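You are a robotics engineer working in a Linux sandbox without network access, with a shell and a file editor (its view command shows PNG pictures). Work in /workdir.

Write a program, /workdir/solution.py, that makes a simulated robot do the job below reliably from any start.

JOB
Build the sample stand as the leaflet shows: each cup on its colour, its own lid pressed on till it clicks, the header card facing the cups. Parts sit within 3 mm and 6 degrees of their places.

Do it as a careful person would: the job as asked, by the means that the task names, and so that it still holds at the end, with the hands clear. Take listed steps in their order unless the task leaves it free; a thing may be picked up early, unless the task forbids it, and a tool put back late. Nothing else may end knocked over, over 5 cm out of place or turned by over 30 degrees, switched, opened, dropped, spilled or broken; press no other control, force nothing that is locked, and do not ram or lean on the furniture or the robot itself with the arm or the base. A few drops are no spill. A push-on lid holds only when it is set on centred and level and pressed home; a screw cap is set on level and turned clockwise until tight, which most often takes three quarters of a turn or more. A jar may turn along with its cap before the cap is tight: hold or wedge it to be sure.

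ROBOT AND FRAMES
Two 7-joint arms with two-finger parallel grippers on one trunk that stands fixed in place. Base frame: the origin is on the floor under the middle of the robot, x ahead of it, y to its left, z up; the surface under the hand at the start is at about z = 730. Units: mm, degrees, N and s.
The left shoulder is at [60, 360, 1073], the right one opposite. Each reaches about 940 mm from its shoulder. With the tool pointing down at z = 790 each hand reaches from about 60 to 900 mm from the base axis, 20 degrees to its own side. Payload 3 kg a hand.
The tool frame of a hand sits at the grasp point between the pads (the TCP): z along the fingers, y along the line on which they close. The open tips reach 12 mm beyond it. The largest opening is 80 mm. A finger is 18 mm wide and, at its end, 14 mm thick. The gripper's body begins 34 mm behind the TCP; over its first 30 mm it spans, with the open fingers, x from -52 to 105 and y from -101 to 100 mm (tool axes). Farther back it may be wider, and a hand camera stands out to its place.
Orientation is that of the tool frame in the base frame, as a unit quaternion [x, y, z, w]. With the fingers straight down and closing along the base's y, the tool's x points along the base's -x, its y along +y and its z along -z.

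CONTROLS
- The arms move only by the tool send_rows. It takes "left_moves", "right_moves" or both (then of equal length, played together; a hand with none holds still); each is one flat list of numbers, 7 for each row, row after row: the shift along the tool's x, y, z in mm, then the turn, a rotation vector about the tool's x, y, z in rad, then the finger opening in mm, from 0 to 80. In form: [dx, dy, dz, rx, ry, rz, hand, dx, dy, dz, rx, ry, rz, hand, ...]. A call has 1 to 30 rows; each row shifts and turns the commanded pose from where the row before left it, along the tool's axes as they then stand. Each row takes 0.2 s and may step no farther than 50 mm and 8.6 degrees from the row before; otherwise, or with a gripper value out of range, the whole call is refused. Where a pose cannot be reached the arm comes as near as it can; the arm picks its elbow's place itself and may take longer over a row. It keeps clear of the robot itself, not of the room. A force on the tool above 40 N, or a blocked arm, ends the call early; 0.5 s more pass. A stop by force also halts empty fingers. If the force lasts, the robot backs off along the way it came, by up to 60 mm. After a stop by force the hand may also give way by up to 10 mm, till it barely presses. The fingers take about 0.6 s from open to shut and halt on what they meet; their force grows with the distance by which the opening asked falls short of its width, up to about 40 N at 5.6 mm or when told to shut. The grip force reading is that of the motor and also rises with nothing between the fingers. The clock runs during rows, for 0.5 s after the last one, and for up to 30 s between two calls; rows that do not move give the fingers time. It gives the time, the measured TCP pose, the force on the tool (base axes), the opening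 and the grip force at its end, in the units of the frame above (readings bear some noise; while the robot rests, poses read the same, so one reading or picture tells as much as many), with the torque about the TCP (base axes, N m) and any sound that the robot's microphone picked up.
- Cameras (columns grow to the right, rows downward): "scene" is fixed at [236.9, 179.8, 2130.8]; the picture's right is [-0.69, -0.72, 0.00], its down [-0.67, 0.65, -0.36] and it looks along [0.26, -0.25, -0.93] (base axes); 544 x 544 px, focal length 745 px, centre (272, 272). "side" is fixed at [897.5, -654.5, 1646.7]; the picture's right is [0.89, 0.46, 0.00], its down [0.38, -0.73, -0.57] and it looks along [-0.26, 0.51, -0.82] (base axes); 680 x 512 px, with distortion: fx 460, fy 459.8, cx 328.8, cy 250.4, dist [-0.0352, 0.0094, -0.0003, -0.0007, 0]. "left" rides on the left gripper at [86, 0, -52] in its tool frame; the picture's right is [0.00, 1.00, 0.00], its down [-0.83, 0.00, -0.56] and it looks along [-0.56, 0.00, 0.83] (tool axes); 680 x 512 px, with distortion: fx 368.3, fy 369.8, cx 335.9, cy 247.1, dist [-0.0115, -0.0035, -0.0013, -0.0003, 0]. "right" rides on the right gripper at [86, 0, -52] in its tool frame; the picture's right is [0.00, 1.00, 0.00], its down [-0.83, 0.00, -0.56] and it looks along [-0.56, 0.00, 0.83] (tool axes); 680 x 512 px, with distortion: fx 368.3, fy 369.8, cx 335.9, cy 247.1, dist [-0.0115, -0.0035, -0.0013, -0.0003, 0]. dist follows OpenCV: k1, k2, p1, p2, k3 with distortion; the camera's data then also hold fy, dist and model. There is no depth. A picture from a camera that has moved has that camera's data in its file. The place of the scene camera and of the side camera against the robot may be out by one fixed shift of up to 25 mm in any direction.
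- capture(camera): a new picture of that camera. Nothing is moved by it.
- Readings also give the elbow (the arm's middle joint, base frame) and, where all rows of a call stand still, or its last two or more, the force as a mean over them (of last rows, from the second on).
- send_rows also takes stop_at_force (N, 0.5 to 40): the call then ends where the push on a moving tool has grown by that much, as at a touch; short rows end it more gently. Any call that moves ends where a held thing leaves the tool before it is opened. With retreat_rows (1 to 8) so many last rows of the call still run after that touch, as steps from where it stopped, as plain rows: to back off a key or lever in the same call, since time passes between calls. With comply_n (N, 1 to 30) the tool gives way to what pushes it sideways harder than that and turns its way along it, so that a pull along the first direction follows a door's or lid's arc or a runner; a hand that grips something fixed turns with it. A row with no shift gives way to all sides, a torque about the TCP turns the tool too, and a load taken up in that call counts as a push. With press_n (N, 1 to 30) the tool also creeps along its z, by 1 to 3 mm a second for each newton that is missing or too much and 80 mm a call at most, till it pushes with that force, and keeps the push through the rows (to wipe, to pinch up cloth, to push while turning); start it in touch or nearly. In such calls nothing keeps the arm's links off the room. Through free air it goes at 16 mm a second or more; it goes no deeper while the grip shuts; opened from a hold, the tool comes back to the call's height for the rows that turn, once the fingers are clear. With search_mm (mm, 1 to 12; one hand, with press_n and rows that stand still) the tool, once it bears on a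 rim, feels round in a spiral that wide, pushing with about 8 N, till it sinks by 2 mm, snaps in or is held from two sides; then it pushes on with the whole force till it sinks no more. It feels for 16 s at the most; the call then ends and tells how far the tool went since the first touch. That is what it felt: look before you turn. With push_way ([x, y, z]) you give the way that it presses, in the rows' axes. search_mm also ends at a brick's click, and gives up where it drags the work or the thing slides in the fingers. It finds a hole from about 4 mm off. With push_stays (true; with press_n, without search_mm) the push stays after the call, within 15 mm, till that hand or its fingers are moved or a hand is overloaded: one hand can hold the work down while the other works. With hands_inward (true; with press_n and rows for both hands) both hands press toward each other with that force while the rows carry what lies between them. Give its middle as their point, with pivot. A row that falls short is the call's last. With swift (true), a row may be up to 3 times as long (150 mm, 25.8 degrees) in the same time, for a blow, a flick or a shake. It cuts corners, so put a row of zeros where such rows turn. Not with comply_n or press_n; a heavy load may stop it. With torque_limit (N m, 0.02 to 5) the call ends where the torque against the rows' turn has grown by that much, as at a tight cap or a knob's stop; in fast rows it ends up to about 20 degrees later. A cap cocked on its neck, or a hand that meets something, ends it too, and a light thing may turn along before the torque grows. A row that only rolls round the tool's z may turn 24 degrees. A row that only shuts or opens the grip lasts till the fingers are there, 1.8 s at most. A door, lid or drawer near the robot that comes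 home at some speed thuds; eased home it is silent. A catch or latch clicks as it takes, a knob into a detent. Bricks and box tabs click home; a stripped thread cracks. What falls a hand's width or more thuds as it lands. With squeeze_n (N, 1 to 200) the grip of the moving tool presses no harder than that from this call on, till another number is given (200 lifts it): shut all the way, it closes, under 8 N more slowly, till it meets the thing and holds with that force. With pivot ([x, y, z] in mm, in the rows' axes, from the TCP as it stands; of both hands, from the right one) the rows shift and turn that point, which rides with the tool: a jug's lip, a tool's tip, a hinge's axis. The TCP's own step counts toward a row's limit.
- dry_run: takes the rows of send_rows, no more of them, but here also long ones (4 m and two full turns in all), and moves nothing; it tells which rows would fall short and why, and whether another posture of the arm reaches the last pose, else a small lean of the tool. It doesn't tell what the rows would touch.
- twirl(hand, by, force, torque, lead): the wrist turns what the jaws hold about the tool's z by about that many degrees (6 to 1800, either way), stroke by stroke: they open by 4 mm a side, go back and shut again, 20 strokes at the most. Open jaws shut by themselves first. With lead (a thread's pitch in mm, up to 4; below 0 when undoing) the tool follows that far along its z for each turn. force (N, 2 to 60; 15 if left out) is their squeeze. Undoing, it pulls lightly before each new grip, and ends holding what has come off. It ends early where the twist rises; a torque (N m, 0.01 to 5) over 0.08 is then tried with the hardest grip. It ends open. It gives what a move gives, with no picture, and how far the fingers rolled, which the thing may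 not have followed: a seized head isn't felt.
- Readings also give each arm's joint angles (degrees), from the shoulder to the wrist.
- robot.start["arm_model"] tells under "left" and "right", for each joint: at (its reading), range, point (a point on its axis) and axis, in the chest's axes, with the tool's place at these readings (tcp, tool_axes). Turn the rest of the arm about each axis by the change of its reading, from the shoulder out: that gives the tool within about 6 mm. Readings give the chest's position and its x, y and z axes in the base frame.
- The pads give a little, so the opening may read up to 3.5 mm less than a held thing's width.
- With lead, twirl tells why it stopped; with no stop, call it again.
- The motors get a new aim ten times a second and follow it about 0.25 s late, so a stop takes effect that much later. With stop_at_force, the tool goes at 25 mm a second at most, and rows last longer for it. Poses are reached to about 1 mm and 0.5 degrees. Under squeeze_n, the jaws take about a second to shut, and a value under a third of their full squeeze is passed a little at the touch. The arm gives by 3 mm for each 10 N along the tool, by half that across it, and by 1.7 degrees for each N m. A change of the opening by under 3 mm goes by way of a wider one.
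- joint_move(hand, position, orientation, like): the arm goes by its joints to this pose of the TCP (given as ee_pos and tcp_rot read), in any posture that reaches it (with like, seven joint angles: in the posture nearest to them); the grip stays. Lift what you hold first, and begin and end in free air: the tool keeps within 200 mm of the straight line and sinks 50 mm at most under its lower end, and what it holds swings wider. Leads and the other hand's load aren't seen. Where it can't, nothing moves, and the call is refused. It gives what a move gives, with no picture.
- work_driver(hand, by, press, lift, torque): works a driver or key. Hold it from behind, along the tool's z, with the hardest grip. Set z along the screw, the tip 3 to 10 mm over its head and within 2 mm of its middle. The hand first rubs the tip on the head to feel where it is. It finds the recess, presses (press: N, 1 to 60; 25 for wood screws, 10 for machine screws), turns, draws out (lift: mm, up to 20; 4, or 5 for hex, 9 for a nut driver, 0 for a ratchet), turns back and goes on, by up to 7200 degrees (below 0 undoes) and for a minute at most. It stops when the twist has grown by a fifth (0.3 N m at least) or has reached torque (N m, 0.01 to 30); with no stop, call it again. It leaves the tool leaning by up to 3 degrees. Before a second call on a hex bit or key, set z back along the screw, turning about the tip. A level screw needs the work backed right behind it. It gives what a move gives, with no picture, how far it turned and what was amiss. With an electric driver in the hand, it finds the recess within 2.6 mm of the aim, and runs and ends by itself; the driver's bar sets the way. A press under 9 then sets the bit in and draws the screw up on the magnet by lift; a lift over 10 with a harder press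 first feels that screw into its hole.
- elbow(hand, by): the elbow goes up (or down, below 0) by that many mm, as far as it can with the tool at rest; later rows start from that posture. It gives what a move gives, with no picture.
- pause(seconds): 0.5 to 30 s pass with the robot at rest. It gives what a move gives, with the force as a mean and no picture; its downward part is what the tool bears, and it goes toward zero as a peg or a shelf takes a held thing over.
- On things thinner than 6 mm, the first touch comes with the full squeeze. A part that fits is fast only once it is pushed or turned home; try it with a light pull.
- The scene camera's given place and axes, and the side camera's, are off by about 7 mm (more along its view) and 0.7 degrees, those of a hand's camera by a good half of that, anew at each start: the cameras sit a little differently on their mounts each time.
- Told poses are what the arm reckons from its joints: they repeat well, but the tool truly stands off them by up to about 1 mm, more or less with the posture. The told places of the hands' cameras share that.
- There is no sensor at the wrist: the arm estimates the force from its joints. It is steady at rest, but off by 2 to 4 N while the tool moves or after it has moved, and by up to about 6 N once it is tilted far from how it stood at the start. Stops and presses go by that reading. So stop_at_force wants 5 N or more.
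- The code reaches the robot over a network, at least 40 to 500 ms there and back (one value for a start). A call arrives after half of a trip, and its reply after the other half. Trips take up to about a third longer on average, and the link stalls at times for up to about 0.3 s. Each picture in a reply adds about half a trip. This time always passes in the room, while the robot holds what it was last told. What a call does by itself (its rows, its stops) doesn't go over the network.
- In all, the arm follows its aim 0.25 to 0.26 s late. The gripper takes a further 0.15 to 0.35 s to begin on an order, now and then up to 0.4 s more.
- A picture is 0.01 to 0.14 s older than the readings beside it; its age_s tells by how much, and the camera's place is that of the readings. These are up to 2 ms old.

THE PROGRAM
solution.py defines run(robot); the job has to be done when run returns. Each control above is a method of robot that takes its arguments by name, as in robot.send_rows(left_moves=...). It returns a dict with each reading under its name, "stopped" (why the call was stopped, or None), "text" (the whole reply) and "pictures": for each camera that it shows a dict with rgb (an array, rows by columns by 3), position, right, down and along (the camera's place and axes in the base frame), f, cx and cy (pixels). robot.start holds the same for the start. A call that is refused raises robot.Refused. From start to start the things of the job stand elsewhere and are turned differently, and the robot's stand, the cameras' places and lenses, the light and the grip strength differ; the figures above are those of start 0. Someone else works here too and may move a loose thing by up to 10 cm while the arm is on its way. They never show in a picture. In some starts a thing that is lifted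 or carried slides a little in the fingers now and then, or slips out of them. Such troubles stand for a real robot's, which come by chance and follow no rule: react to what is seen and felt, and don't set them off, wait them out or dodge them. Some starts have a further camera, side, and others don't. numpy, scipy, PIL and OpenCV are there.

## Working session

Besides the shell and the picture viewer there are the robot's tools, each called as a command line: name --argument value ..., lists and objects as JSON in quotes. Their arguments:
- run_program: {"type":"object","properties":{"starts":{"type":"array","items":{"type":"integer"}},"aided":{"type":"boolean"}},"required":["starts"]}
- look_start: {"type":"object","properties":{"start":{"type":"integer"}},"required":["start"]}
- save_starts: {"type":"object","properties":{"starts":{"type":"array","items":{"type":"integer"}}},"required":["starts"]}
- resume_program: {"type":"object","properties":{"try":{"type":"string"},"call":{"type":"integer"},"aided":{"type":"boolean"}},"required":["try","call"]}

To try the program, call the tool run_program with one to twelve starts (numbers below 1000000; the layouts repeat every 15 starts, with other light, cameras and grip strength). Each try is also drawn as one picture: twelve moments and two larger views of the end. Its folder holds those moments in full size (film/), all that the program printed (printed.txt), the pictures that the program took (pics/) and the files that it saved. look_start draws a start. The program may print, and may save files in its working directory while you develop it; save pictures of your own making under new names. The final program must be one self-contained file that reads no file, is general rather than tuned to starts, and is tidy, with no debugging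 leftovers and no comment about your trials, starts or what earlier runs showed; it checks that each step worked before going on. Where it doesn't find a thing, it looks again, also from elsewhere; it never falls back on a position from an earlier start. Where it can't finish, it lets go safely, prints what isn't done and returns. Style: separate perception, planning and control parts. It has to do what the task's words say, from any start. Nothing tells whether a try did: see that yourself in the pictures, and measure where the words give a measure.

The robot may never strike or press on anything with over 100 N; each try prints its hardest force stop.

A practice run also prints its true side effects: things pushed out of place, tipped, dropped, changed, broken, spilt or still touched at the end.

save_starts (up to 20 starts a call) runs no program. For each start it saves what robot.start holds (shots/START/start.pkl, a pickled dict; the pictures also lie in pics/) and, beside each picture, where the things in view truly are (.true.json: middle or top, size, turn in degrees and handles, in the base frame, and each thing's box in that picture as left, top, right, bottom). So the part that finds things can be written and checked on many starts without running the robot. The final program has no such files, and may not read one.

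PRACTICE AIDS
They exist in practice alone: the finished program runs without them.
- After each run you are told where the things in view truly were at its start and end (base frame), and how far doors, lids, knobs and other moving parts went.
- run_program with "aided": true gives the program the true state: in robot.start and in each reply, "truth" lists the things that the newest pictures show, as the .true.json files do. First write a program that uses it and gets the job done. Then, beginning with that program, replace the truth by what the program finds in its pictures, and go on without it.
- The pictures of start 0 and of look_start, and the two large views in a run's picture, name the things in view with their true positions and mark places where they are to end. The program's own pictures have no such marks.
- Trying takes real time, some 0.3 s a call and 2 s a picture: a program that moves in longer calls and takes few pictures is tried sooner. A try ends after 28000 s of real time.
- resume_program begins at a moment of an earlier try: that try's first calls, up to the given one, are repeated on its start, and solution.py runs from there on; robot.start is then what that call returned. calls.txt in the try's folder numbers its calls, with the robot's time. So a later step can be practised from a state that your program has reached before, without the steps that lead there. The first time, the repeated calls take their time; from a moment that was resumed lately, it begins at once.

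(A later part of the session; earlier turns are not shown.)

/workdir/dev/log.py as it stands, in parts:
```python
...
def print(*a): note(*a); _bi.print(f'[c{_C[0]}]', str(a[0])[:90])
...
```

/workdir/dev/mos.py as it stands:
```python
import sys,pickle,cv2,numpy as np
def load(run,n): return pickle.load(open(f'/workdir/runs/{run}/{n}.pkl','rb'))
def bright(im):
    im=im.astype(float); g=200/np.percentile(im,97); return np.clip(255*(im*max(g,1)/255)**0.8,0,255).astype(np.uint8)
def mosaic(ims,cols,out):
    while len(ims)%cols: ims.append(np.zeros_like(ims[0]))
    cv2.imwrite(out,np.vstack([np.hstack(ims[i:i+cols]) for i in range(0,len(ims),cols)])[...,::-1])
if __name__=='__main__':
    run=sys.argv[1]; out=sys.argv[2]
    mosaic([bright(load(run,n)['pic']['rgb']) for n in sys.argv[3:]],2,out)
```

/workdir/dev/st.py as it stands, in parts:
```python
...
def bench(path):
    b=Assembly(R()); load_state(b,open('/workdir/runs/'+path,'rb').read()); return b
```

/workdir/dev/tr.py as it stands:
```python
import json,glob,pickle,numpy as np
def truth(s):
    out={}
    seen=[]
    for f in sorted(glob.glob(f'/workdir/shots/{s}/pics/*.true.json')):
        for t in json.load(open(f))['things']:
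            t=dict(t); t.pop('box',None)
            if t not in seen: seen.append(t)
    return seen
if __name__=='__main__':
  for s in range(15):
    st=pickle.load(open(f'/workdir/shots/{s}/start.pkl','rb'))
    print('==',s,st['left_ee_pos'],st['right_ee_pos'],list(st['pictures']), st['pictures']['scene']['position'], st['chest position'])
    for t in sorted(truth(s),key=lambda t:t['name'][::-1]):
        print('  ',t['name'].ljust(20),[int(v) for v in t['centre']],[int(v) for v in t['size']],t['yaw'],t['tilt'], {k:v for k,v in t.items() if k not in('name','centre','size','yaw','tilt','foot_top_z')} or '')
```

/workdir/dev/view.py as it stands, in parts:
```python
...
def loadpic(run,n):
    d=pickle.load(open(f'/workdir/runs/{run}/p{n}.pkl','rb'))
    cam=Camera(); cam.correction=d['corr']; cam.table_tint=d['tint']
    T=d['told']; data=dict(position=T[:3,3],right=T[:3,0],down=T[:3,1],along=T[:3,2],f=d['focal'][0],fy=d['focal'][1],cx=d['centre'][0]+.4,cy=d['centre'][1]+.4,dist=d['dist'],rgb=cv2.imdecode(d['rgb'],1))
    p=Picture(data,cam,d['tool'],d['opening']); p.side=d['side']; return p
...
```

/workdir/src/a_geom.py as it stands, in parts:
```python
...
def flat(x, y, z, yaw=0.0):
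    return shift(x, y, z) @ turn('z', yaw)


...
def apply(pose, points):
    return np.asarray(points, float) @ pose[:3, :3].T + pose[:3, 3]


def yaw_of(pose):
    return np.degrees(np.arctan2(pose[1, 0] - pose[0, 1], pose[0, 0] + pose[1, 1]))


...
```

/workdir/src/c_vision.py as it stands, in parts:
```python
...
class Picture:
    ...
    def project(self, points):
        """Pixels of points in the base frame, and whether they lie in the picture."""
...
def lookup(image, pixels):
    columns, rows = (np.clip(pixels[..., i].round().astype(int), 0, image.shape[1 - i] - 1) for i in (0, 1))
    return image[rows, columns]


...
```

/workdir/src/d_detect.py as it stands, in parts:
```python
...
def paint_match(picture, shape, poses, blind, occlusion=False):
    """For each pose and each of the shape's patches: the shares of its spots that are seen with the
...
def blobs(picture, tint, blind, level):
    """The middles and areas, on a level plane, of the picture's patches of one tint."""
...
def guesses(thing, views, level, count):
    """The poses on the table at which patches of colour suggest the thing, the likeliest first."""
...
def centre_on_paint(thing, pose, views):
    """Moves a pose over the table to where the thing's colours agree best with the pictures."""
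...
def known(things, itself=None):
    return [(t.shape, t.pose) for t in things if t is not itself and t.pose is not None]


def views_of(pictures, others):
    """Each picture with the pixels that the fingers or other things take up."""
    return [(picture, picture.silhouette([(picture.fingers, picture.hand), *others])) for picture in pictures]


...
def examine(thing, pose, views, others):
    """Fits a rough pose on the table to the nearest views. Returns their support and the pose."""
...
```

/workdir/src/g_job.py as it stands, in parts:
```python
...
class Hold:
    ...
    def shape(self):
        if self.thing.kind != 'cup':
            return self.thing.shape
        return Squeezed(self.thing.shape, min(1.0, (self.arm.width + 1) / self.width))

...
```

```bash
cd /workdir; cat dev/log.py dev/skip.py dev/st.py dev/t20.py dev/view.py dev/ed.py dev/build.sh dev/ctx.sh; ls runs | tail -20
```

```text
# ---- development only ----
import pickle as _pk, time as _time
np.set_printoptions(precision=2, suppress=True, linewidth=200)
_T0 = _time.time(); _N = [0]; _C = [0]
import builtins as _bi
_LOG = open('log.txt', 'w')
def note(*a): _bi.print(f'[c{_C[0]} p{_N[0]} {_time.time()-_T0:.0f}s]', *a, flush=True, file=_LOG)
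def print(*a): note(*a); _bi.print(f'[c{_C[0]}]', str(a[0])[:90])
def _wrap(cls, name, after):
    old = getattr(cls, name) if isinstance(cls, type) else cls[name]
    def new(*a, **k):
        r = old(*a, **k); after(r, *a, **k); return r
    setattr(cls, name, new) if isinstance(cls, type) else cls.__setitem__(name, new)
def _call(r, self, control, **k):
    _C[0] += 1
    extra = [l for l in r['text'].split('\n') if l and not l.startswith(('left_', 'right_', 'time_s', 'chest')) and 'joints allow' not in l and not l.startswith('stops so far')]
    extra = [l.replace("the force on the tool changed by as much as was asked; the commanded pose now lies on the row's line, as far along as the tool got", 'touch') for l in extra]
    if control != 'capture' and extra and extra != ['every row is in reach']: note(' ', control, {a: b for a, b in k.items() if 'moves' not in a and a != 'push_way'}, ' | '.join(extra)[:260])
_wrap(Link, 'call', _call)
def _look(p, self):
    _N[0] += 1
    _pk.dump(dict(rgb=cv2.imencode('.png', p.rgb)[1], told=p.told, tool=p.tool, opening=p.opening, side=self.side, corr=self.camera.correction, tint=self.camera.table_tint, focal=p.focal, centre=p.centre, dist=p.distortion), open(f'p{_N[0]}.pkl', 'wb'))
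_wrap(Arm, 'look', _look)
_B = []
_wrap(Workbench, '__init__', lambda r, self, *a: _B.append(self))
def _dump(tag, thing, start, fit):
    _pk.dump(dict(kind=thing.kind, colour=thing.colour, start=start, pose=fit.pose, members=[(k, c, t.seat) for t in _B[0].things if t.seat is not None for k, c in [(t.kind, t.colour)]] if thing.kind == 'stand' else None), open(f'f{_N[0]}_{tag}_{thing.kind}.pkl', 'wb'))
    note(' ', tag, thing, f'agree {fit.agreement:.2f}/{fit.points}', 'moved', untwist(inverse(start) @ fit.pose) if tag == 'see' else untwist(fit.pose @ inverse(start)))
_wrap(globals(), 'confirm', lambda r, thing, pose, *a, **k: _dump('see', thing, pose, r))
_F = []
_wrap(globals(), 'fit_in_hand', lambda r, shape, held, *a, **k: _F.append((held, r)))
_oldsee = Workbench.see_hold
def _see(self, *a, **k):
    hold = self.hold
    try: return _oldsee(self, *a, **k)
    finally:
        if _F: _dump('hand', hold.thing, *_F.pop()); note('    width', hold.arm.width)
Workbench.see_hold = _see
_wrap(globals(), 'misfit', lambda r, thing, pose, goal: note('  misfit', thing, round(r, 2), untwist(inverse(goal) @ pose)))
_wrap(globals(), 'find', lambda r, thing, *a: note('  find', thing, round(r[0], 2), None if r[1] is None else (r[1][:3, 3].round(1), round(yaw_of(r[1]), 1))))
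_wrap(Arm, 'press', lambda r, self, way, force, *a, **k: note('  press', force, r, self.pose[:3, 3], 'F', self.force, 'w', self.width))
_wrap(Arm, 'settle', lambda r, self, goal, *a, **k: note('  settle', untwist(inverse(goal) @ self.pose)))
_wrap(Arm, 'feel', lambda r, self, goal, *a, **k: note('  feel short', round(r, 2), 'F', self.force))
_wrap(Arm, 'reaches', lambda r, self, *a: r or note('  NOT REACHED'))
_wrap(Arm, 'shut', lambda r, self, *f: note('  shut', self.width, self.read('finger_force')))
_oldtake = Workbench.take
def _take(self, thing, pick):
    note('TAKE', thing, pick.side, 'cost', round(pick.cost, 1), 'at', pick.tool[:3, 3].round(), 'lean', round(180 - tilt_of(pick.tool)), 'roll', round(roll(pick.side, pick.tool)), 'w', pick.grip.width, round(pick.opening), 'rough' if pick.grip.rough else '', 'TIP' if pick.second is not None else '')
    return _oldtake(self, thing, pick)
Workbench.take = _take
_wrap(Assembly, 'check_seated', lambda r, self, *a: save_state(self, str(_C[0])))
_wrap(Workbench, 'lift', lambda r, self: note('  lifted', self.hold.thing, self.hold.arm.width, self.hold.arm.read('finger_force')))
_wrap(Workbench, 'survey', lambda r, self: save_state(self, str(_C[0])))
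def save_state(b, name):
    _pk.dump(dict(level=b.level, home=b.card_home, dragged=b.dragged, poses=[(t.pose, t.seat) for t in b.things], heights=b.planner.surroundings.heights, cams={s: (a.camera.correction, a.camera.table_tint, a.camera.told_mount, a.opening) for s, a in b.arms.items()}), open(f'state_{name}.pkl', 'wb'))
    note('STATE', name)
def load_state(b, blob):
    S = _pk.loads(blob); b.level = S['level']; b.card_home = S['home']; b.dragged = S.get('dragged', False)
    for t, (p, s) in zip(b.things, S['poses']): t.pose, t.seat = p, s
    for s, a in b.arms.items():
        a.camera.correction, a.camera.table_tint, m, a.opening = S['cams'][s]; a.camera.mounts = [untwist(m)] * 7
    U = Surroundings.__new__(Surroundings); U.origin = np.array([200.0, -760.0, b.level]); U.heights = S['heights']
    U.room = 8 * (ndimage.distance_transform_edt(~(8 * np.arange(42) < U.heights[..., None])) - 0.5)
    b.planner = Planner(b.things, U, b.level, b.failed_picks)
_oldplay = Arm.play
def _play(self, rows, **k):
    try: return _oldplay(self, rows, **k)
    except Slip:
        h = _B[0].hold
        note('SLIP', h and h.thing, 'at', h and h.pose[:3, 3].round(), 'base frame', h and (inverse(_B[0].base.pose) @ h.pose)[:3, 3].round(), 'w', self.width); raise
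Arm.play = _play
_wrap(Workbench, 'still_held', lambda r, self: note('  still held', r))
_SKIP = []
_oldsteps = Assembly.steps
Assembly.steps = lambda self: [(s, t) for s, t in _oldsteps(self) if t not in _SKIP]
_oldloose = Workbench.loose
Workbench.loose = lambda self: [t for t in _oldloose(self) if t not in _SKIP]
_oldsurvey = Workbench.survey
def _survey(self):
    _oldsurvey(self)
    for t in self.loose():
        if t.pose is None:
            print(f'LOST {t} (pictures up to {_N[0]})')
            if t.kind in ('upright', 'shelf'): raise SystemExit
            _SKIP.append(t)
            if t.kind == 'cup': _SKIP.append(self.lids[COLOURS.index(t.colour)])
Workbench.survey = _survey
_oldrun = run
def run(robot):
    try: _oldrun(robot)
    except SystemExit: pass
from data import *
import time
_src=open('/workdir/dev/log.py').read(); import pickle as _pk
exec(_src[_src.index('def load_state'):_src.index('_oldplay =')])
class R: start={s+'_joint angles':[0]*7 for s in SIDES}
def bench(path):
    b=Assembly(R()); load_state(b,open('/workdir/runs/'+path,'rb').read()); return b
from st import *
import sys
ims=[]
for path in sys.argv[1:]:
    b=bench(path); im=None
    paths=[]
    for step,thing in b.pending():
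        seats={'upright':lambda:b.vacant([flat(x,ROW_Y,MORTISE_FLOOR) for x in span(MORTISE_X)],b.uprights),'shelf':lambda:[flat(0,ROW_Y,MORTISE_FLOOR+SHOULDER)],
          'peg':lambda:b.vacant([flat(x,ROW_Y,MORTISE_FLOOR+CROSS_HOLE_Z-4.4) for x in span(MORTISE_X)],b.pegs),'cup':lambda:[flat(DOT_X[thing.colour],ROW_Y,BASE_TOP)],
          'lid':lambda:[flat(DOT_X[thing.colour],ROW_Y,BASE_TOP+CUP_HEIGHT[thing.colour]-4)],'card':lambda:[shift(0,SLOT_Y,SLOT_FLOOR)]}[thing.kind]()
        ignore={'shelf':b.uprights,'peg':[b.shelf,*b.uprights],'cup':[b.shelf],'lid':[c for c in b.cups if c.colour==thing.colour],'card':[b.holder]}.get(thing.kind,())
        targets=[(b.base.pose@s@y,0) for s in seats for y in symmetries(thing)]
        t0=time.time(); plans=b.planner.plans(thing,targets,ignore); t1=time.time()
        if not plans:
            print(thing,'no plan'); thing.seat=seats[0]; thing.pose=b.base.pose@seats[0]; continue
        p=plans[0]; thing.pose=None; g=p.pick.grip
        goal=raised(p.target@shift(y=-g.run_up+8*(thing.kind=='card')),{'upright':27,'shelf':42,'peg':8,'cup':40,'lid':24,'card':27}[thing.kind])@g.tool; start=raised(p.pick.tool if p.pick.second is None else p.pick.second,15)
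        route_=b.planner.carrying_route(p.pick.side,start,None,goal,thing,inverse(g.tool))
        hs=[(q@inverse(g.tool))[2,3]-b.level for q in route_]
        print(thing,p.pick.side,round(p.cost,1),f'{t1-t0:.1f}s {time.time()-t1:.1f}s',len(route_),'depth',round(CARD_HEIGHT-g.tool[2,3]) if thing.kind=='card' else '', 'h',' '.join(f'{h:.0f}' for h in hs),'roll',round(max(abs(roll(p.pick.side,np.array(route_))))),'margin',round(min(reach_margin(p.pick.side,np.array(route_)))))
        if im is None: im=cv2.cvtColor(np.clip(Relief(b.things,b.planner.surroundings).heights*2+30,0,255).astype(np.uint8),cv2.COLOR_GRAY2RGB); im=cv2.resize(im,None,fx=2,fy=2,interpolation=0)
        cv2.polylines(im,[np.array([((q[:2,3]-[200,-760])/2)[::-1] for q in route_]).astype(np.int32)],False,{'upright':(255,128,0),'shelf':(255,255,0),'peg':(255,0,255),'cup':(0,255,0),'lid':(0,255,255),'card':(255,0,0)}[thing.kind],1)
        thing.seat=inverse(b.base.pose)@p.target; thing.pose=p.target
    ims.append(im[::-1,::-1].copy())
cv2.imwrite('/tmp/v.png',np.vstack(ims)[...,::-1])
from data import *
import sys
def loadpic(run,n):
    d=pickle.load(open(f'/workdir/runs/{run}/p{n}.pkl','rb'))
    cam=Camera(); cam.correction=d['corr']; cam.table_tint=d['tint']
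    T=d['told']; data=dict(position=T[:3,3],right=T[:3,0],down=T[:3,1],along=T[:3,2],f=d['focal'][0],fy=d['focal'][1],cx=d['centre'][0]+.4,cy=d['centre'][1]+.4,dist=d['dist'],rgb=cv2.imdecode(d['rgb'],1))
    p=Picture(data,cam,d['tool'],d['opening']); p.side=d['side']; return p
def shape_of(k,c): return globals()[k+'_shape'](*([c] if c else []))
def fits(run,n,p):
    out=[]
    for f in sorted(glob.glob(f'/workdir/runs/{run}/f{n}_*.pkl')):
        d=pickle.load(open(f,'rb')); out.append((Group([(base_shape(),np.eye(4))]+[(shape_of(k,c),q) for k,c,q in d['members']]) if d['kind']=='stand' else shape_of(d['kind'],d['colour']),p.hand@d['pose'] if '_hand_' in f else d['pose']))
    return out
def show(run,n,scale=1):
    p=loadpic(run,n); F=fits(run,n,p)
    im=overlay(p,[(s,q,[o for o in F if o[0] is not s]) for s,q in F],2)
    im=cv2.resize(im,None,fx=scale/2,fy=scale/2,interpolation=cv2.INTER_AREA); cv2.putText(im,str(n),(5,22),0,.7,(255,255,0),2); return im
if __name__=='__main__':
    ns=sys.argv[2:]; mosaic([show(sys.argv[1],int(n),1.5 if len(ns)==1 else 1 if len(ns)<5 else .7) for n in ns],1 if len(ns)==1 else 2 if len(ns)<5 else 3,'/tmp/v.png')
def sub(p, a, b, n=1):
    p='/workdir/'+p; s=open(p).read(); assert a in s, (p, a); open(p,'w').write(s.replace(a,b) if n==0 else s.replace(a,b,n))
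def between(p, a, b, new):
    p='/workdir/'+p; s=open(p).read(); i=s.index(a); j=s.index(b,i) if b else len(s); open(p,'w').write(s[:i]+new+s[j:])
#!/bin/bash
# build.sh [extra dev file]: concatenates the modules
cd /workdir; cat src/[a-y]_*.py > dev/core.py
if [ -n "$1" ]; then cat dev/core.py "$@" > solution.py; else cp dev/core.py solution.py; fi
python3 -m py_compile solution.py
#!/bin/bash
# ctx.sh RUN CALL_FROM CALL_TO : log lines in a range of calls
awk -v a=$2 -v b=$3 '{c=substr($1,3)+0} c>=a && c<=b' /workdir/runs/$1/log.txt | grep -v "  find \|STATE\|    width" | sed -e 's/ [0-9]*s\] */] /' -e 's/send_rows //' -e 's/; the commanded pose is now the measured one//' -e 's/  */ /g' | cut -c1-${4:-150}
025_start8
026_start4
027_start12
027_start13
027_start19
027_start22
028_start19
029_start19
030_start12
030_start13
030_start15
030_start16
030_start17
030_start18
030_start19
030_start21
030_start22
030_start24
030_start25
030_start5
```

```bash
cd /workdir; for r in 17 19 22; do echo "== $r"; grep -n "LOST\|Trouble\|find black cup\|find peg\|STATE" runs/030_start$r/log.txt | grep -v "STATE" | cut -c1-150 | head -30; done; cat dev/data.py | head -60
```

```text
== 17
8:[c33 p14 102s]   find black cup 3.63 (array([852.8, 412.7, 729.6]), np.float64(0.0))
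16:[c33 p14 104s]   find peg 4.0 (array([419.2,  79.8, 729.6]), np.float64(111.0))
17:[c33 p14 105s]   find peg 3.79 (array([ 515.5, -223.2,  729.6]), np.float64(98.2))
125:[c126 p36 444s] Trouble: the shelf does not go into its place.
133:[c151 p47 554s]   find black cup 0.0 (array([759.8,   9.8, 729.5]), np.float64(-0.0))
139:[c151 p47 555s]   find peg 3.79 (array([ 515.6, -223.2,  729.5]), np.float64(98.4))
140:[c151 p47 555s]   find peg 3.36 (array([419. ,  79.4, 729.5]), np.float64(110.8))
143:[c161 p52 608s]   find black cup 0.73 (array([853.1, 414.2, 729.5]), np.float64(0.0))
162:[c171 p55 711s] Trouble: the stand is not where it was.
170:[c197 p66 851s]   find black cup 0.0 (array([756.1,  23.7, 729.5]), np.float64(0.0))
176:[c197 p66 853s]   find peg 3.98 (array([ 515.6, -223.2,  729.5]), np.float64(98.6))
177:[c197 p66 853s]   find peg 3.0 (array([419.2,  79.5, 729.5]), np.float64(110.9))
180:[c207 p71 924s]   find black cup 0.0 (array([756.1,  23.7, 729.5]), np.float64(0.0))
184:[c207 p71 928s] LOST black cup (pictures up to 71)
381:[c419 p124 1577s] Trouble: the right arm falls short of its goal.
436:[c502 p150 1855s] Trouble: the right arm falls short of its goal.
439:[c504 p150 1860s] Trouble: the right arm falls short of its goal.
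442:[c506 p150 1865s] Trouble: the right arm falls short of its goal.
445:[c508 p150 1870s] Trouble: the right arm falls short of its goal.
448:[c510 p150 1876s] Trouble: the right arm falls short of its goal.
== 19
8:[c33 p14 95s]   find black cup 2.95 (array([376.7, 185.2, 729.7]), np.float64(0.5))
16:[c33 p14 101s]   find peg 2.17 (array([ 925.9, -240.6,  729.7]), np.float64(107.5))
17:[c33 p14 102s]   find peg 0.0 (array([493.1, 426.1, 729.7]), np.float64(-3.6))
19:[c55 p24 170s]   find peg 0.0 (array([928.8, 458.7, 729.7]), np.float64(115.3))
21:[c55 p24 174s] LOST peg (pictures up to 24)
116:[c157 p47 529s] Trouble: the right arm falls short of its goal.
118:[c160 p47 532s] Trouble: the right arm falls short of its goal.
120:[c163 p47 535s] Trouble: the right arm falls short of its goal.
122:[c166 p47 539s] Trouble: the right arm falls short of its goal.
124:[c169 p47 542s] Trouble: the right arm falls short of its goal.
== 22
8:[c33 p14 96s]   find black cup 1.93 (array([627.9, 379.8, 730.4]), np.float64(0.1))
16:[c33 p14 99s]   find peg 3.99 (array([659.2, -83.1, 730.4]), np.float64(-1.6))
17:[c33 p14 100s]   find peg 1.99 (array([ 912.4, -152.5,  730.4]), np.float64(38.4))
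157:[c188 p52 510s]   find peg 3.65 (array([642.9,  24.4, 730.3]), np.float64(5.1))
256:[c243 p67 659s] Trouble: the yellow cup does not go into its place.
301:[c296 p88 842s]   find black cup 1.96 (array([627.7, 380.2, 730.3]), np.float64(-0.1))
501:[c407 p118 1177s] Trouble: the black cup is not in the fingers as it was taken.
531:[c452 p137 1295s]   find black cup 0.0 (array([802.1, 195. , 730.3]), np.float64(0.0))
550:[c474 p147 1386s]   find black cup 0.0 (array([802.1, 195. , 730.3]), np.float64(0.1))
561:[c474 p147 1394s] LOST black cup (pictures up to 147)
773:[c601 p176 1830s] Trouble: the stand is not where it was.
898:[c694 p205 2105s] Trouble: the card does not go into its place.
from core import *
import pickle,glob,os
from tr import truth
from mos import load,bright,mosaic
np.set_printoptions(precision=2,suppress=True,linewidth=200)
STARTS=[0,1,2,3,4,6,7,10,11,14]
def survey(s):
    cams={h:Camera() for h in('left','right')}; pics=[]
    for h in('right','left'):
        for i in range(7):
            d=load(f'006_start{s}',f'{h}{i}'); L=d['last']
            tool=shift(*L[h+'_ee_pos']); tool[:3,:3]=Rotation.from_quat(L[h+'_tcp_rot']).as_matrix()
            p=Picture(d['pic'],cams[h],tool,L[h+'_width']); p.name=f'{h}{i}'; pics.append(p)
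    return cams,pics
def true_things(s):
    out=[]
    for t in truth(s%15):
        w=t['name'].split(); kind={'base':'base','shelf':'shelf','upright':'upright','peg':'peg','card':'card','cup':'cup','lid':'lid'}[w[-1]]
        out.append((kind,w[0] if kind in('cup','lid') else None,flat(*t['centre'][:2],730+(6.1 if kind=='card' else 0),t['yaw'])))
    return out
def overlay(p,items,scale=2):
    im=cv2.resize(bright(p.rgb),None,fx=scale,fy=scale,interpolation=cv2.INTER_CUBIC)
    for shape,pose,*oth in items:
        o=Outline(p,shape,pose,oth[0] if oth else ())
        if len(o)<1: continue
        m=o.match(pose,2)
        for u,h in zip(o.place(pose)[1],m.hit): cv2.circle(im,tuple(((u+.5)*scale*4-2).astype(int)),4,(0,255,255) if h else (255,0,0),-1,cv2.LINE_AA,2)
    return im
def kit():
    return [Thing('base',base_shape()),Thing('shelf',shelf_shape()),Thing('card',card_shape())]+[Thing('cup',cup_shape(c),c) for c in COLOURS]+[Thing('upright',upright_shape()) for _ in 'ab']+[Thing('lid',lid_shape(c),c) for c in COLOURS]+[Thing('peg',peg_shape()) for _ in 'ab']
def solved(s):
    cams,pics=survey(s); S=pickle.load(open(f'/workdir/dev/S{s}.pkl','rb')); things=kit()
    for h,c in cams.items(): c.correction=S['cams'][h]; learn_table_tint(c,[p for p in pics if p.camera is c],730)
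    for t,p in zip(things,S['poses']): t.pose=p
    return cams,pics,things,S['level']
def crop(p,shape,pose,others=(),size=60,scale=3,spots=True):
    im=overlay(p,[(shape,pose,others)],scale)
    if spots:
      for tint,sp,w in shape.patches:
        sp=sp[~shape.hides(sp,apply(inverse(pose),p.eye),-.4)]; u,_=p.project(apply(pose,sp)); ok=(lookup(p.tints,u)&BIT[tint]>0)==w
        for q,o in zip(u,ok): cv2.drawMarker(im,tuple(((q+.5)*scale).astype(int)),(0,255,0) if o else (255,0,255),cv2.MARKER_CROSS,6)
    c=(p.project(apply(pose,shape.corners().mean(0)))[0]*scale).astype(int); n=size*scale
    im=cv2.copyMakeBorder(im,n,n,n,n,0); c=np.clip(c,0,np.array(im.shape[1::-1])-2*n); return im[c[1]:c[1]+2*n,c[0]:c[0]+2*n].copy()
```

```bash
cd /workdir; for r in 12 13 15 16 18 21 24 25 5; do echo "== $r"; grep "LOST\|Trouble\|Stopped\|SLIP\|built\|Not in" runs/030_start$r/log.txt | cut -c1-170 | head -14; done
```

```text
== 12
[c273 p79 751s] Trouble: the yellow cup is not where it was.
[c275 p79 767s] Trouble: the right arm was stopped in row 7 (right hand): the force on the tool passed its limit at 40 N (the readings are from after the stop); the comma
[c277 p79 781s] Trouble: the right arm was stopped in row 2 (right hand): the force on the tool passed its limit at 45 N (the readings are from after the stop); the comma
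[c279 p79 795s] Trouble: the right arm was stopped in row 2 (right hand): the force on the tool passed its limit at 51 N (the readings are from after the stop); the comma
[c281 p79 808s] Trouble: the right arm was stopped in row 2 (right hand): the force on the tool passed its limit at 52 N (the readings are from after the stop); the comma
[c283 p79 823s] Stopped: the right arm was stopped in row 2 (right hand): the force on the tool passed its limit at 54 N (the readings are from after the stop); the comma
[c283 p79 823s] Not in place: yellow lid, green lid, red lid, blue lid, black lid, card.
== 13
[c339 p95 906s] Trouble: the stand is not where it was.
[c342 p95 931s] Trouble: the right arm was stopped in row 10 (right hand): the force on the tool passed its limit at 48 N (the readings are from after the stop); the comm
[c344 p95 942s] Trouble: the right arm was stopped in row 3 (right hand): the force on the tool passed its limit at 57 N (the readings are from after the stop); the comma
[c346 p95 955s] Trouble: the right arm was stopped in row 3 (right hand): the force on the tool passed its limit at 43 N (the readings are from after the stop); the comma
[c348 p95 969s] Trouble: the right arm was stopped in row 3 (right hand): the force on the tool passed its limit at 43 N (the readings are from after the stop); the comma
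[c350 p95 982s] Stopped: the right arm was stopped in row 2 (right hand): the force on the tool passed its limit at 40 N (the readings are from after the stop); the comma
[c350 p95 982s] Not in place: blue lid, black lid, card.
== 15
[c109 p32 324s] Trouble: the fingers missed the peg.
[c265 p79 812s] Trouble: the blue cup is not where it was.
[c493 p144 1537s] The stand is built.
== 16
[c127 p38 366s] Trouble: the stand is not where it was.
[c210 p65 695s] SLIP peg at [ 383. -128.  744.] base frame [ 192. -210.   13.] w 6.1
[c212 p66 700s] Trouble: the peg is not in the fingers as it was taken.
[c419 p127 1333s] Trouble: the right arm falls short of its goal.
[c477 p148 1531s] SLIP green lid at [384. -35. 744.] base frame [  99. -208.   15.] w 9.4
[c479 p149 1535s] Trouble: the green lid is not in the fingers as it was taken.
[c651 p197 2038s] The stand is built.
== 18
[c236 p70 582s] SLIP black cup at [479. 222. 750.] base frame [168. 168.  20.] w 50.8
[c238 p71 585s] Trouble: the black cup is not in the fingers as it was taken.
[c286 p91 747s] Trouble: the black cup is not where it was.
[c394 p130 1150s] Trouble: the yellow cup is not where it was.
[c397 p131 1166s] Trouble: the yellow lid is not in the fingers as it was taken.
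[c400 p132 1174s] Trouble: the yellow lid is not in the fingers as it was taken.
[c403 p133 1182s] Trouble: the yellow lid is not in the fingers as it was taken.
[c406 p134 1190s] Trouble: the yellow lid is not in the fingers as it was taken.
[c409 p135 1199s] Stopped: the yellow lid is not in the fingers as it was taken.
[c409 p135 1199s] Not in place: yellow lid, green lid, red lid, blue lid, black lid, card.
== 21
[c261 p70 695s] Trouble: the blue cup is not in the fingers as it was taken.
[c422 p115 1207s] Trouble: the stand is not where it was.
[c488 p143 1465s] LOST green lid (pictures up to 143)
[c511 p148 1541s] Trouble: the red cup is not where it was.
[c514 p149 1560s] Trouble: the red lid is not in the fingers as it was taken.
[c517 p150 1567s] Trouble: the red lid is not in the fingers as it was taken.
[c520 p151 1574s] Trouble: the red lid is not in the fingers as it was taken.
[c523 p152 1581s] Trouble: the red lid is not in the fingers as it was taken.
[c526 p153 1589s] Stopped: the red lid is not in the fingers as it was taken.
[c526 p153 1589s] Not in place: red lid, blue lid, black lid, card.
== 24
[c126 p35 317s] Trouble: the stand is not where it was.
[c198 p64 551s] LOST yellow lid (pictures up to 64)
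[c198 p64 551s] LOST red lid (pictures up to 64)
[c209 p67 590s] Trouble: the stand is not where it was.
[c269 p89 802s] Trouble: the stand is not where it was.
[c327 p110 1015s] Trouble: the peg is not in the fingers as it was taken.
[c330 p111 1020s] Trouble: the peg is not in the fingers as it was taken.
[c333 p112 1026s] Stopped: the peg is not in the fingers as it was taken.
[c333 p112 1026s] Not in place: peg, peg, yellow cup, green cup, red cup, blue cup, black cup, green lid, blue lid, black lid, card.
== 25
[c323 p89 900s] Trouble: the stand is not where it was.
[c326 p89 927s] Trouble: the right arm was stopped in row 9 (right hand): the force on the tool passed its limit at 42 N (the readings are from after the stop); the comma
[c328 p89 944s] Trouble: the right arm was stopped in row 5 (right hand): the force on the tool passed its limit at 40 N (the readings are from after the stop); the comma
[c394 p117 1216s] LOST red lid (pictures up to 117)
[c394 p117 1219s] Trouble: no hand can take the blue lid to its place.
[c434 p134 1372s] Trouble: no hand can take the blue lid to its place.
[c474 p151 1538s] Trouble: no hand can take the blue lid to its place.
[c514 p168 1700s] Trouble: no hand can take the blue lid to its place.
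[c554 p185 1844s] Trouble: no hand can take the blue lid to its place.
[c557 p185 1866s] Not in place: blue lid, black lid, card.
== 5
[c232 p66 654s] Trouble: the green cup is not where it was.
[c359 p106 1048s] SLIP black cup at [479.  37. 750.] base frame [ -15. -124.   20.] w 51.5
[c361 p107 1053s] Trouble: the black cup is not in the fingers as it was taken.
[c461 p140 1309s] SLIP green lid at [ 448. -126.  745.] base frame [ 147. -153.   15.] w 18.5
[c463 p141 1312s] Trouble: the green lid is not in the fingers as it was taken.
[c587 p178 1660s] Trouble: the fingers missed the black lid.
[c677 p208 1890s] The stand is built.
```

```bash
cd /workdir/dev; cat > t23.py <<'EOF'
# crops around a world point in a range of pictures: t23.py RUN from to x y z [size]
from view import *
import sys
run,a,b=sys.argv[1],int(sys.argv[2]),int(sys.argv[3]); pt=np.array(list(map(float,sys.argv[4:7]))); size=int(sys.argv[7]) if len(sys.argv)>7 else 60
ims=[]
for n in range(a,b+1):
    p=loadpic(run,n); u,ok=p.project(pt)
    if not ok: continue
    im=cv2.copyMakeBorder(bright(p.rgb),size,size,size,size,0); c=u.astype(int)
    im=cv2.resize(im[c[1]:c[1]+2*size,c[0]:c[0]+2*size],(240,240),interpolation=cv2.INTER_CUBIC); cv2.putText(im,f'{n} {p.side[0]}',(3,16),0,.55,(255,255,0),2); ims.append(im)
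mosaic(ims[:15],5,'/tmp/v.png')
EOF
python3 t23.py 030_start17 1 71 853 412 770; cp /tmp/v.png /tmp/a.png; python3 t23.py 030_start19 1 24 915 -295 735;  cp /tmp/v.png /tmp/b.png; ../dev/ctx.sh 030_start22 400 420; cd ..; ls runs/030_start22 | grep -v "pkl" 
```

```text
[c400 p115] {'stop_at_force': 6.0} hardest press of base, trunk or arm so far: 31 N
[c400 p115] feel short -0.01 F [ 0.9 -0.6 0.9]
[c401 p116] hand black cup agree 0.62/173 moved [-0.74 -0.07 0.02 -0.23 -2.7 0.01]
[c401 p116] see stand agree 0.61/477 moved [-0.05 -0.27 0.07 -0. -0. 0.02]
[c401 p116] misfit black cup 3.41 [ 3.17 0.31 0.31 0.12 -2.78 -0.13]
[c402 p116] {'comply_n': 4} hardest press of base, trunk or arm so far: 31 N
[c403 p116] {} hardest press of base, trunk or arm so far: 31 N
[c404 p117] hand black cup agree 0.50/198 moved [ 0.01 -0.04 0.02 -0.01 0.08 0. ]
[c404 p117] see stand agree 0.71/639 moved [-0.16 0.26 -0.33 -0. -0. -0.03]
[c405 p117] {} hardest press of base, trunk or arm so far: 31 N
[c405 p117] settle [ 0.43 -0.19 -0.65 -0.17 0.03 0.06]
[c406 p117] {'stop_at_force': 6.0} hardest press of base, trunk or arm so far: 31 N | stopped in row 6 (left hand): the held thing left the tool
[c406 p117] feel short 15.77 F [0.9 0.2 0.6]
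[c407 p118] hand black cup agree 0.14/180 moved [-0. -0.13 -0.24 0.07 0.81 0. ]
[c407 p118] Trouble: the black cup is not in the fingers as it was taken.
[c408 p118] {} hardest press of base, trunk or arm so far: 31 N
[c409 p119] still held False
[c410 p119] {} hardest press of base, trunk or arm so far: 31 N
[c411 p119] {} hardest press of base, trunk or arm so far: 31 N
[c412 p119] {} hardest press of base, trunk or arm so far: 31 N
[c413 p119] {} hardest press of base, trunk or arm so far: 31 N
[c414 p119] {} hardest press of base, trunk or arm so far: 31 N
[c416 p120] {} hardest press of base, trunk or arm so far: 31 N
[c418 p121] {} hardest press of base, trunk or arm so far: 31 N
[c420 p122] {} hardest press of base, trunk or arm so far: 31 N
calls.txt
film
film.png
log.txt
pics
printed.txt
solution.py
```

View /tmp/a.png

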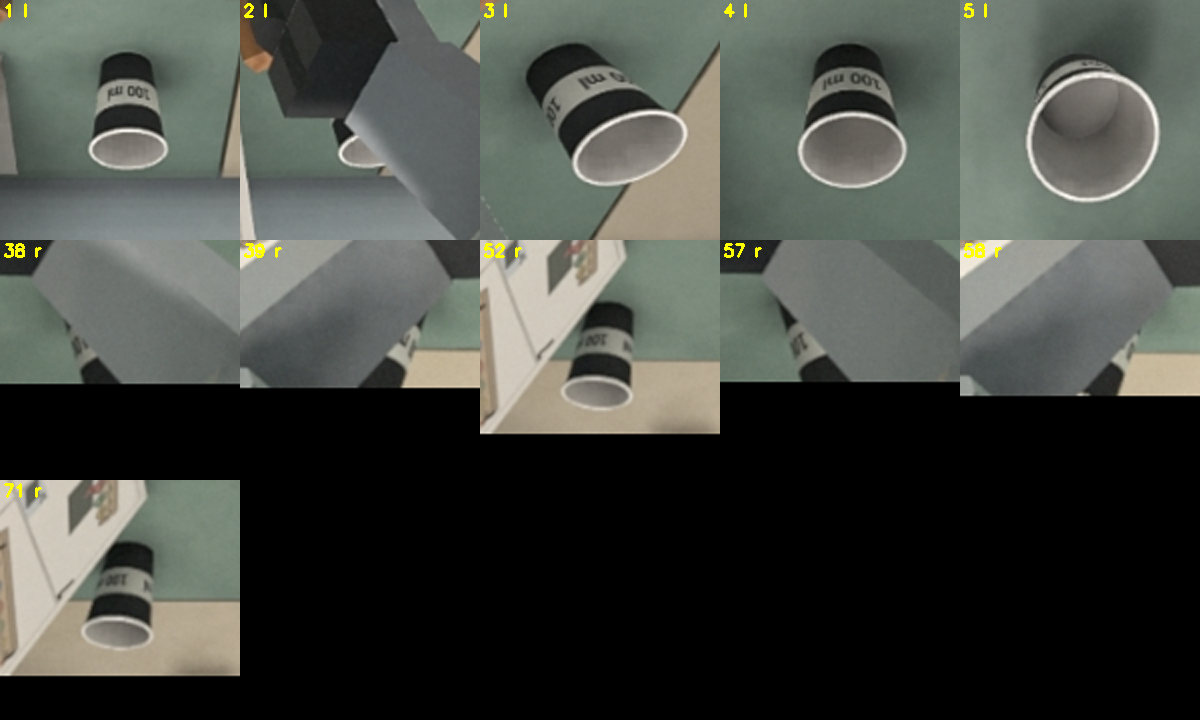

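View /tmp/b.png

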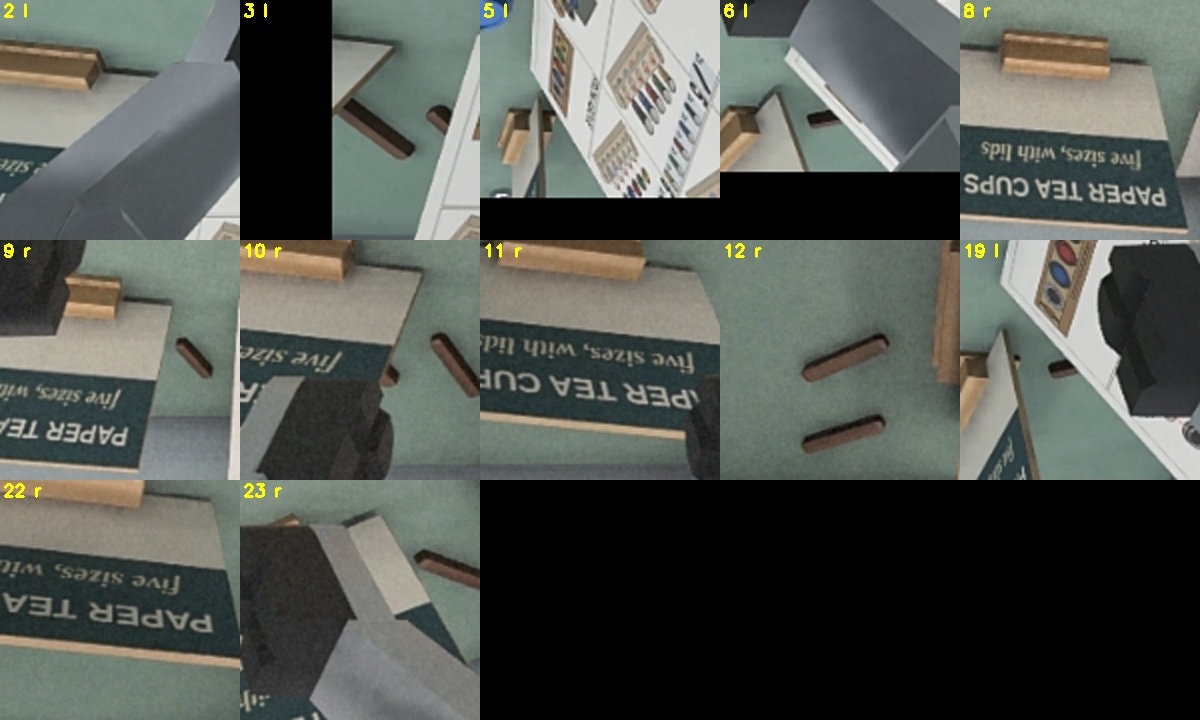

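```bash
cd /workdir/dev; ./build.sh dev/log.py dev/skip.py; ls ../runs/030_start19/state*; cat > t24.py <<'EOF'
from st import *
from view import loadpic
b=bench('030_start19/state_55.pkl')
pics=[loadpic('030_start19',n) for n in range(1,25)]
for p in pics: p.camera=b.arms[p.side].camera
peg=b.pegs[1]; others=known(b.things,peg); views=views_of(pics,others)
for i,(p,bl) in enumerate(views):
    for m,a in blobs(p,'peg',bl,b.level+4.4):
        if abs(m[0]-915)<40 and abs(m[1]+295)<40: print(i+1,m,a)
G=guesses(peg,views,b.level,4); print([(g[:2,3],yaw_of(g)) for g in G])
pose=flat(915,-295,b.level,107)
for yaw in range(90,130,5):
    q=centre_on_paint(peg,flat(915,-295,b.level,yaw),views); r=examine(peg,q,views,others); print(yaw,r[0],r[1][:2,3],yaw_of(r[1]))
p,bl=views[11]; q=r[1]
print(paint_match(p,peg.shape,[q],bl,True)); u,_=p.project(apply(q,peg.shape.patches[0][1])); print((lookup(p.hues,u)-p.camera.table_tint)[::3]); print(lookup(bl,u))
EOF
python3 t24.py
```

```text
../runs/030_start19/state_100.pkl
../runs/030_start19/state_123.pkl
../runs/030_start19/state_55.pkl
../runs/030_start19/state_78.pkl
3 [ 925.57 -300.51] 481.0921832835302
12 [ 915.97 -295.41] 547.2464831843972
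[(array([914.99, 461.48]), np.float64(123.82962332844252)), (array([909.25, 493.64]), np.float64(61.91481166422126)), (array([896.03, 530.67]), np.float64(111.44666099559828)), (array([598.09, 404.47]), np.float64(86.68073632990976))]
90 1.0 [ 916.   -296.04] 114.10124171845521
95 1.0 [ 916.02 -296.05] 114.00103577946035
100 1.0 [ 916.03 -296.02] 114.15415089037432
105 1.0 [ 916.   -296.04] 114.13074815485146
110 1.0 [ 916.01 -296.04] 114.09381934289846
115 1.0 [ 916.   -296.04] 114.14622757521043
120 1.0 [ 915.92 -296.06] 114.2034951465243
125 1.0 [ 916.   -296.03] 114.1484948419181
(array([[1., 1.]]), array([[0., 0.]]))
[[ 0.36 -0.06 -0.63]
 [ 0.43 -0.06 -0.6 ]
 [ 0.4  -0.05 -0.64]
 [ 0.32 -0.05 -0.53]
 [ 0.33 -0.05 -0.55]
 [ 0.35 -0.04 -0.66]]
[False False False False False False False False False False False False False False False False False False]
```

```bash
cd /workdir; grep -h -A12 "TAKE blue lid" runs/030_start15/log.txt | head -2 >/dev/null; for r in 15 5 16 22; do awk '/TAKE blue lid/{f=1} /TAKE black lid/{f=0} f' runs/030_start$r/log.txt | grep -v "hardest press of base, trunk or arm so far: [0-9]* N$" | grep "settle\|feel\|press\|misfit\|heard\|hand" | tail -12 | cut -c1-170; echo; done
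```

```text
[c426 p127 1352s]   feel short 0.33 F [ 0.6 -0.2  0.4]
[c429 p128 1358s]   hand blue lid agree 0.74/140 moved [-0.14  0.16  0.1   0.26 -0.12 -0.  ]
[c431 p129 1365s]   hand blue lid agree 0.77/140 moved [-0.11 -0.01  0.07  0.06 -0.03  0.  ]
[c433 p130 1371s]   hand blue lid agree 0.69/140 moved [ 0.04 -0.03 -0.01  0.03 -0.01 -0.  ]
[c439 p130 1381s]   settle [-0.23 -0.3   0.83 -0.31  0.17 -0.21]
[c440 p130 1386s]   send_rows {'stop_at_force': 5} stopped in row 5 (right hand): touch
[c440 p130 1386s]   feel short 4.6 F [0.7 0.4 1. ]
[c441 p130 1390s]   send_rows {'press_n': 14} heard: snap
[c441 p130 1390s]   press 14 None [ 589.4 -186.9  815.5] F [-3.2  0.2 14.8] w 55.9
[c442 p131 1393s]   hand blue lid agree 0.79/140 moved [ 0.16  0.04 -0.69  0.06 -0.26 -0.  ]
[c442 p131 1393s]   misfit blue lid 0.63 [-0.27  0.42 -0.29  0.19 -0.09  0.22]
[c446 p132 1403s]   misfit blue lid 0.92 [-0.43  0.58 -0.49  0.04  0.16  0.22]

[c564 p172 1605s]   feel short 0.54 F [1.2 0.8 1. ]
[c567 p173 1610s]   hand blue lid agree 0.91/140 moved [ 0.39 -0.07 -0.61 -0.11 -0.41 -0.  ]
[c569 p174 1620s]   hand blue lid agree 0.86/140 moved [ 0.09 -0.02 -0.08  0.03  0.09 -0.  ]
[c571 p175 1625s]   hand blue lid agree 0.89/140 moved [-0.02 -0.01  0.02  0.03 -0.01 -0.  ]
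[c573 p175 1629s]   settle [ 0.18  0.29 -0.05  0.05  0.04  0.12]
[c574 p175 1633s]   send_rows {'stop_at_force': 5} stopped in row 5 (right hand): touch
[c574 p175 1633s]   feel short 2.8 F [0.3 0.1 1.9]
[c575 p175 1638s]   send_rows {'press_n': 14} heard: snap
[c575 p175 1638s]   press 14 None [596.3 -35.2 815.8] F [-1.3  0.9  7.9] w 55.8
[c576 p176 1640s]   hand blue lid agree 0.88/139 moved [ 0.05 -0.05 -0.53 -0.24 -0.13 -0.  ]
[c576 p176 1640s]   misfit blue lid 1.3 [ 0.42 -0.28 -1.09  0.12 -0.2  -0.11]
[c580 p177 1648s]   misfit blue lid 1.23 [-0.05 -0.19 -1.08  0.26  0.06 -0.11]

[c579 p180 1850s]   feel short 0.53 F [ 0.  -0.2  0.5]
[c582 p181 1856s]   hand blue lid agree 0.89/139 moved [ 0.31  0.02 -0.7   0.18 -0.31  0.  ]
[c584 p182 1866s]   hand blue lid agree 0.87/138 moved [ 0.13  0.01 -0.1  -0.    0.12  0.  ]
[c586 p183 1873s]   hand blue lid agree 0.83/138 moved [ 0.02  0.01 -0.01  0.   -0.03  0.  ]
[c590 p183 1881s]   settle [-0.18  0.09 -0.05  0.24 -0.15 -0.06]
[c591 p183 1885s]   send_rows {'stop_at_force': 5} stopped in row 6 (right hand): touch
[c591 p183 1885s]   feel short 3.4 F [-0.3 -0.9  0.8]
[c592 p183 1892s]   send_rows {'press_n': 14} heard: snap
[c592 p183 1892s]   press 14 None [586.3  11.4 814.5] F [-2.8 -1.4 14.5] w 55.9
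[c593 p184 1894s]   hand blue lid agree 0.73/138 moved [ 0.15 -0.   -0.89 -0.05  0.42  0.  ]
[c593 p184 1894s]   misfit blue lid 0.66 [-0.16  0.25 -0.45  0.05  0.28 -0.07]
[c597 p185 1901s]   misfit blue lid 0.65 [-0.34  0.36 -0.34  0.03  0.16 -0.07]

[c703 p207 2146s]   feel short 1.61 F [-1.3 -0.6  4.5]
[c755 p226 2295s]   settle [ 0.3   0.33  0.47 -0.3   0.19 -0.11]
[c756 p226 2299s]   feel short 0.44 F [0.4 0.3 1.3]
[c759 p227 2305s]   hand card agree 0.96/146 moved [ 0.07  0.1  -0.22 -0.17 -0.51 -0.07]
[c762 p228 2325s]   hand card agree 0.97/148 moved [-0.05 -0.07  1.16  0.   -0.04  0.13]
[c764 p229 2330s]   hand card agree 0.93/148 moved [ 0.02 -0.04 -0.05  0.07  0.    0.  ]
[c767 p229 2336s]   settle [-0.12 -0.05 -0.31  0.12  0.18 -0.19]
[c768 p229 2341s]   send_rows {'stop_at_force': 6.0} hardest press of base, trunk or arm so far: 31 N | stopped in row 6 (right hand): touch
[c768 p229 2341s]   feel short 1.61 F [-0.5  0.4  0.3]
[c769 p230 2343s]   hand card agree 0.88/140 moved [ 0.   -0.03  0.15  0.06  0.46 -0.02]
[c769 p230 2343s]   misfit card 1.2 [-0.45 -0.43 -0.29 -0.08  0.35  0.47]
[c773 p231 2350s]   misfit card 2.98 [-2.54 -0.15 -0.36 -0.    0.79  0.4 ]
```

```bash
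cd /workdir; grep -c "NOT REACHED" runs/030_start*/log.txt; grep -h "dry_run" runs/030_start*/log.txt | cut -c1-330 | awk 'NR%3==0' | head -16; grep -h -B2 "falls short of its goal" runs/030_start{16,17,19}/log.txt | grep send_rows | cut -c1-300 | head -5
```

```text
runs/030_start12/log.txt:0
runs/030_start13/log.txt:0
runs/030_start15/log.txt:0
runs/030_start16/log.txt:0
runs/030_start17/log.txt:0
runs/030_start18/log.txt:0
runs/030_start19/log.txt:0
runs/030_start21/log.txt:1
runs/030_start22/log.txt:0
runs/030_start24/log.txt:0
runs/030_start25/log.txt:0
runs/030_start5/log.txt:0
[c419 p127 1333s]   send_rows {} right hand out of reach, approached as far as the arm can: row 24 (row 24: joint 3, 7 at its end (1 is at the shoulder); short by 18.0 mm and 1.0 degrees)
[c419 p124 1577s]   send_rows {} right hand out of reach, approached as far as the arm can: row 26 (row 26: joint 1, 2 at its end (1 is at the shoulder); short by 7.0 mm and 3.0 degrees)
[c502 p150 1855s]   send_rows {} right hand out of reach, approached as far as the arm can: row 14 (row 14: joint 1, 2 at its end (1 is at the shoulder); short by 18.0 mm and 0.0 degrees)
[c504 p150 1860s]   send_rows {} right hand out of reach, approached as far as the arm can: row 2 (row 2: joint 1, 2 at its end (1 is at the shoulder); short by 8.0 mm and 4.0 degrees)
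[c506 p150 1865s]   send_rows {} right hand out of reach, approached as far as the arm can: row 2 (row 2: joint 1, 2 at its end (1 is at the shoulder); short by 8.0 mm and 4.0 degrees)
```

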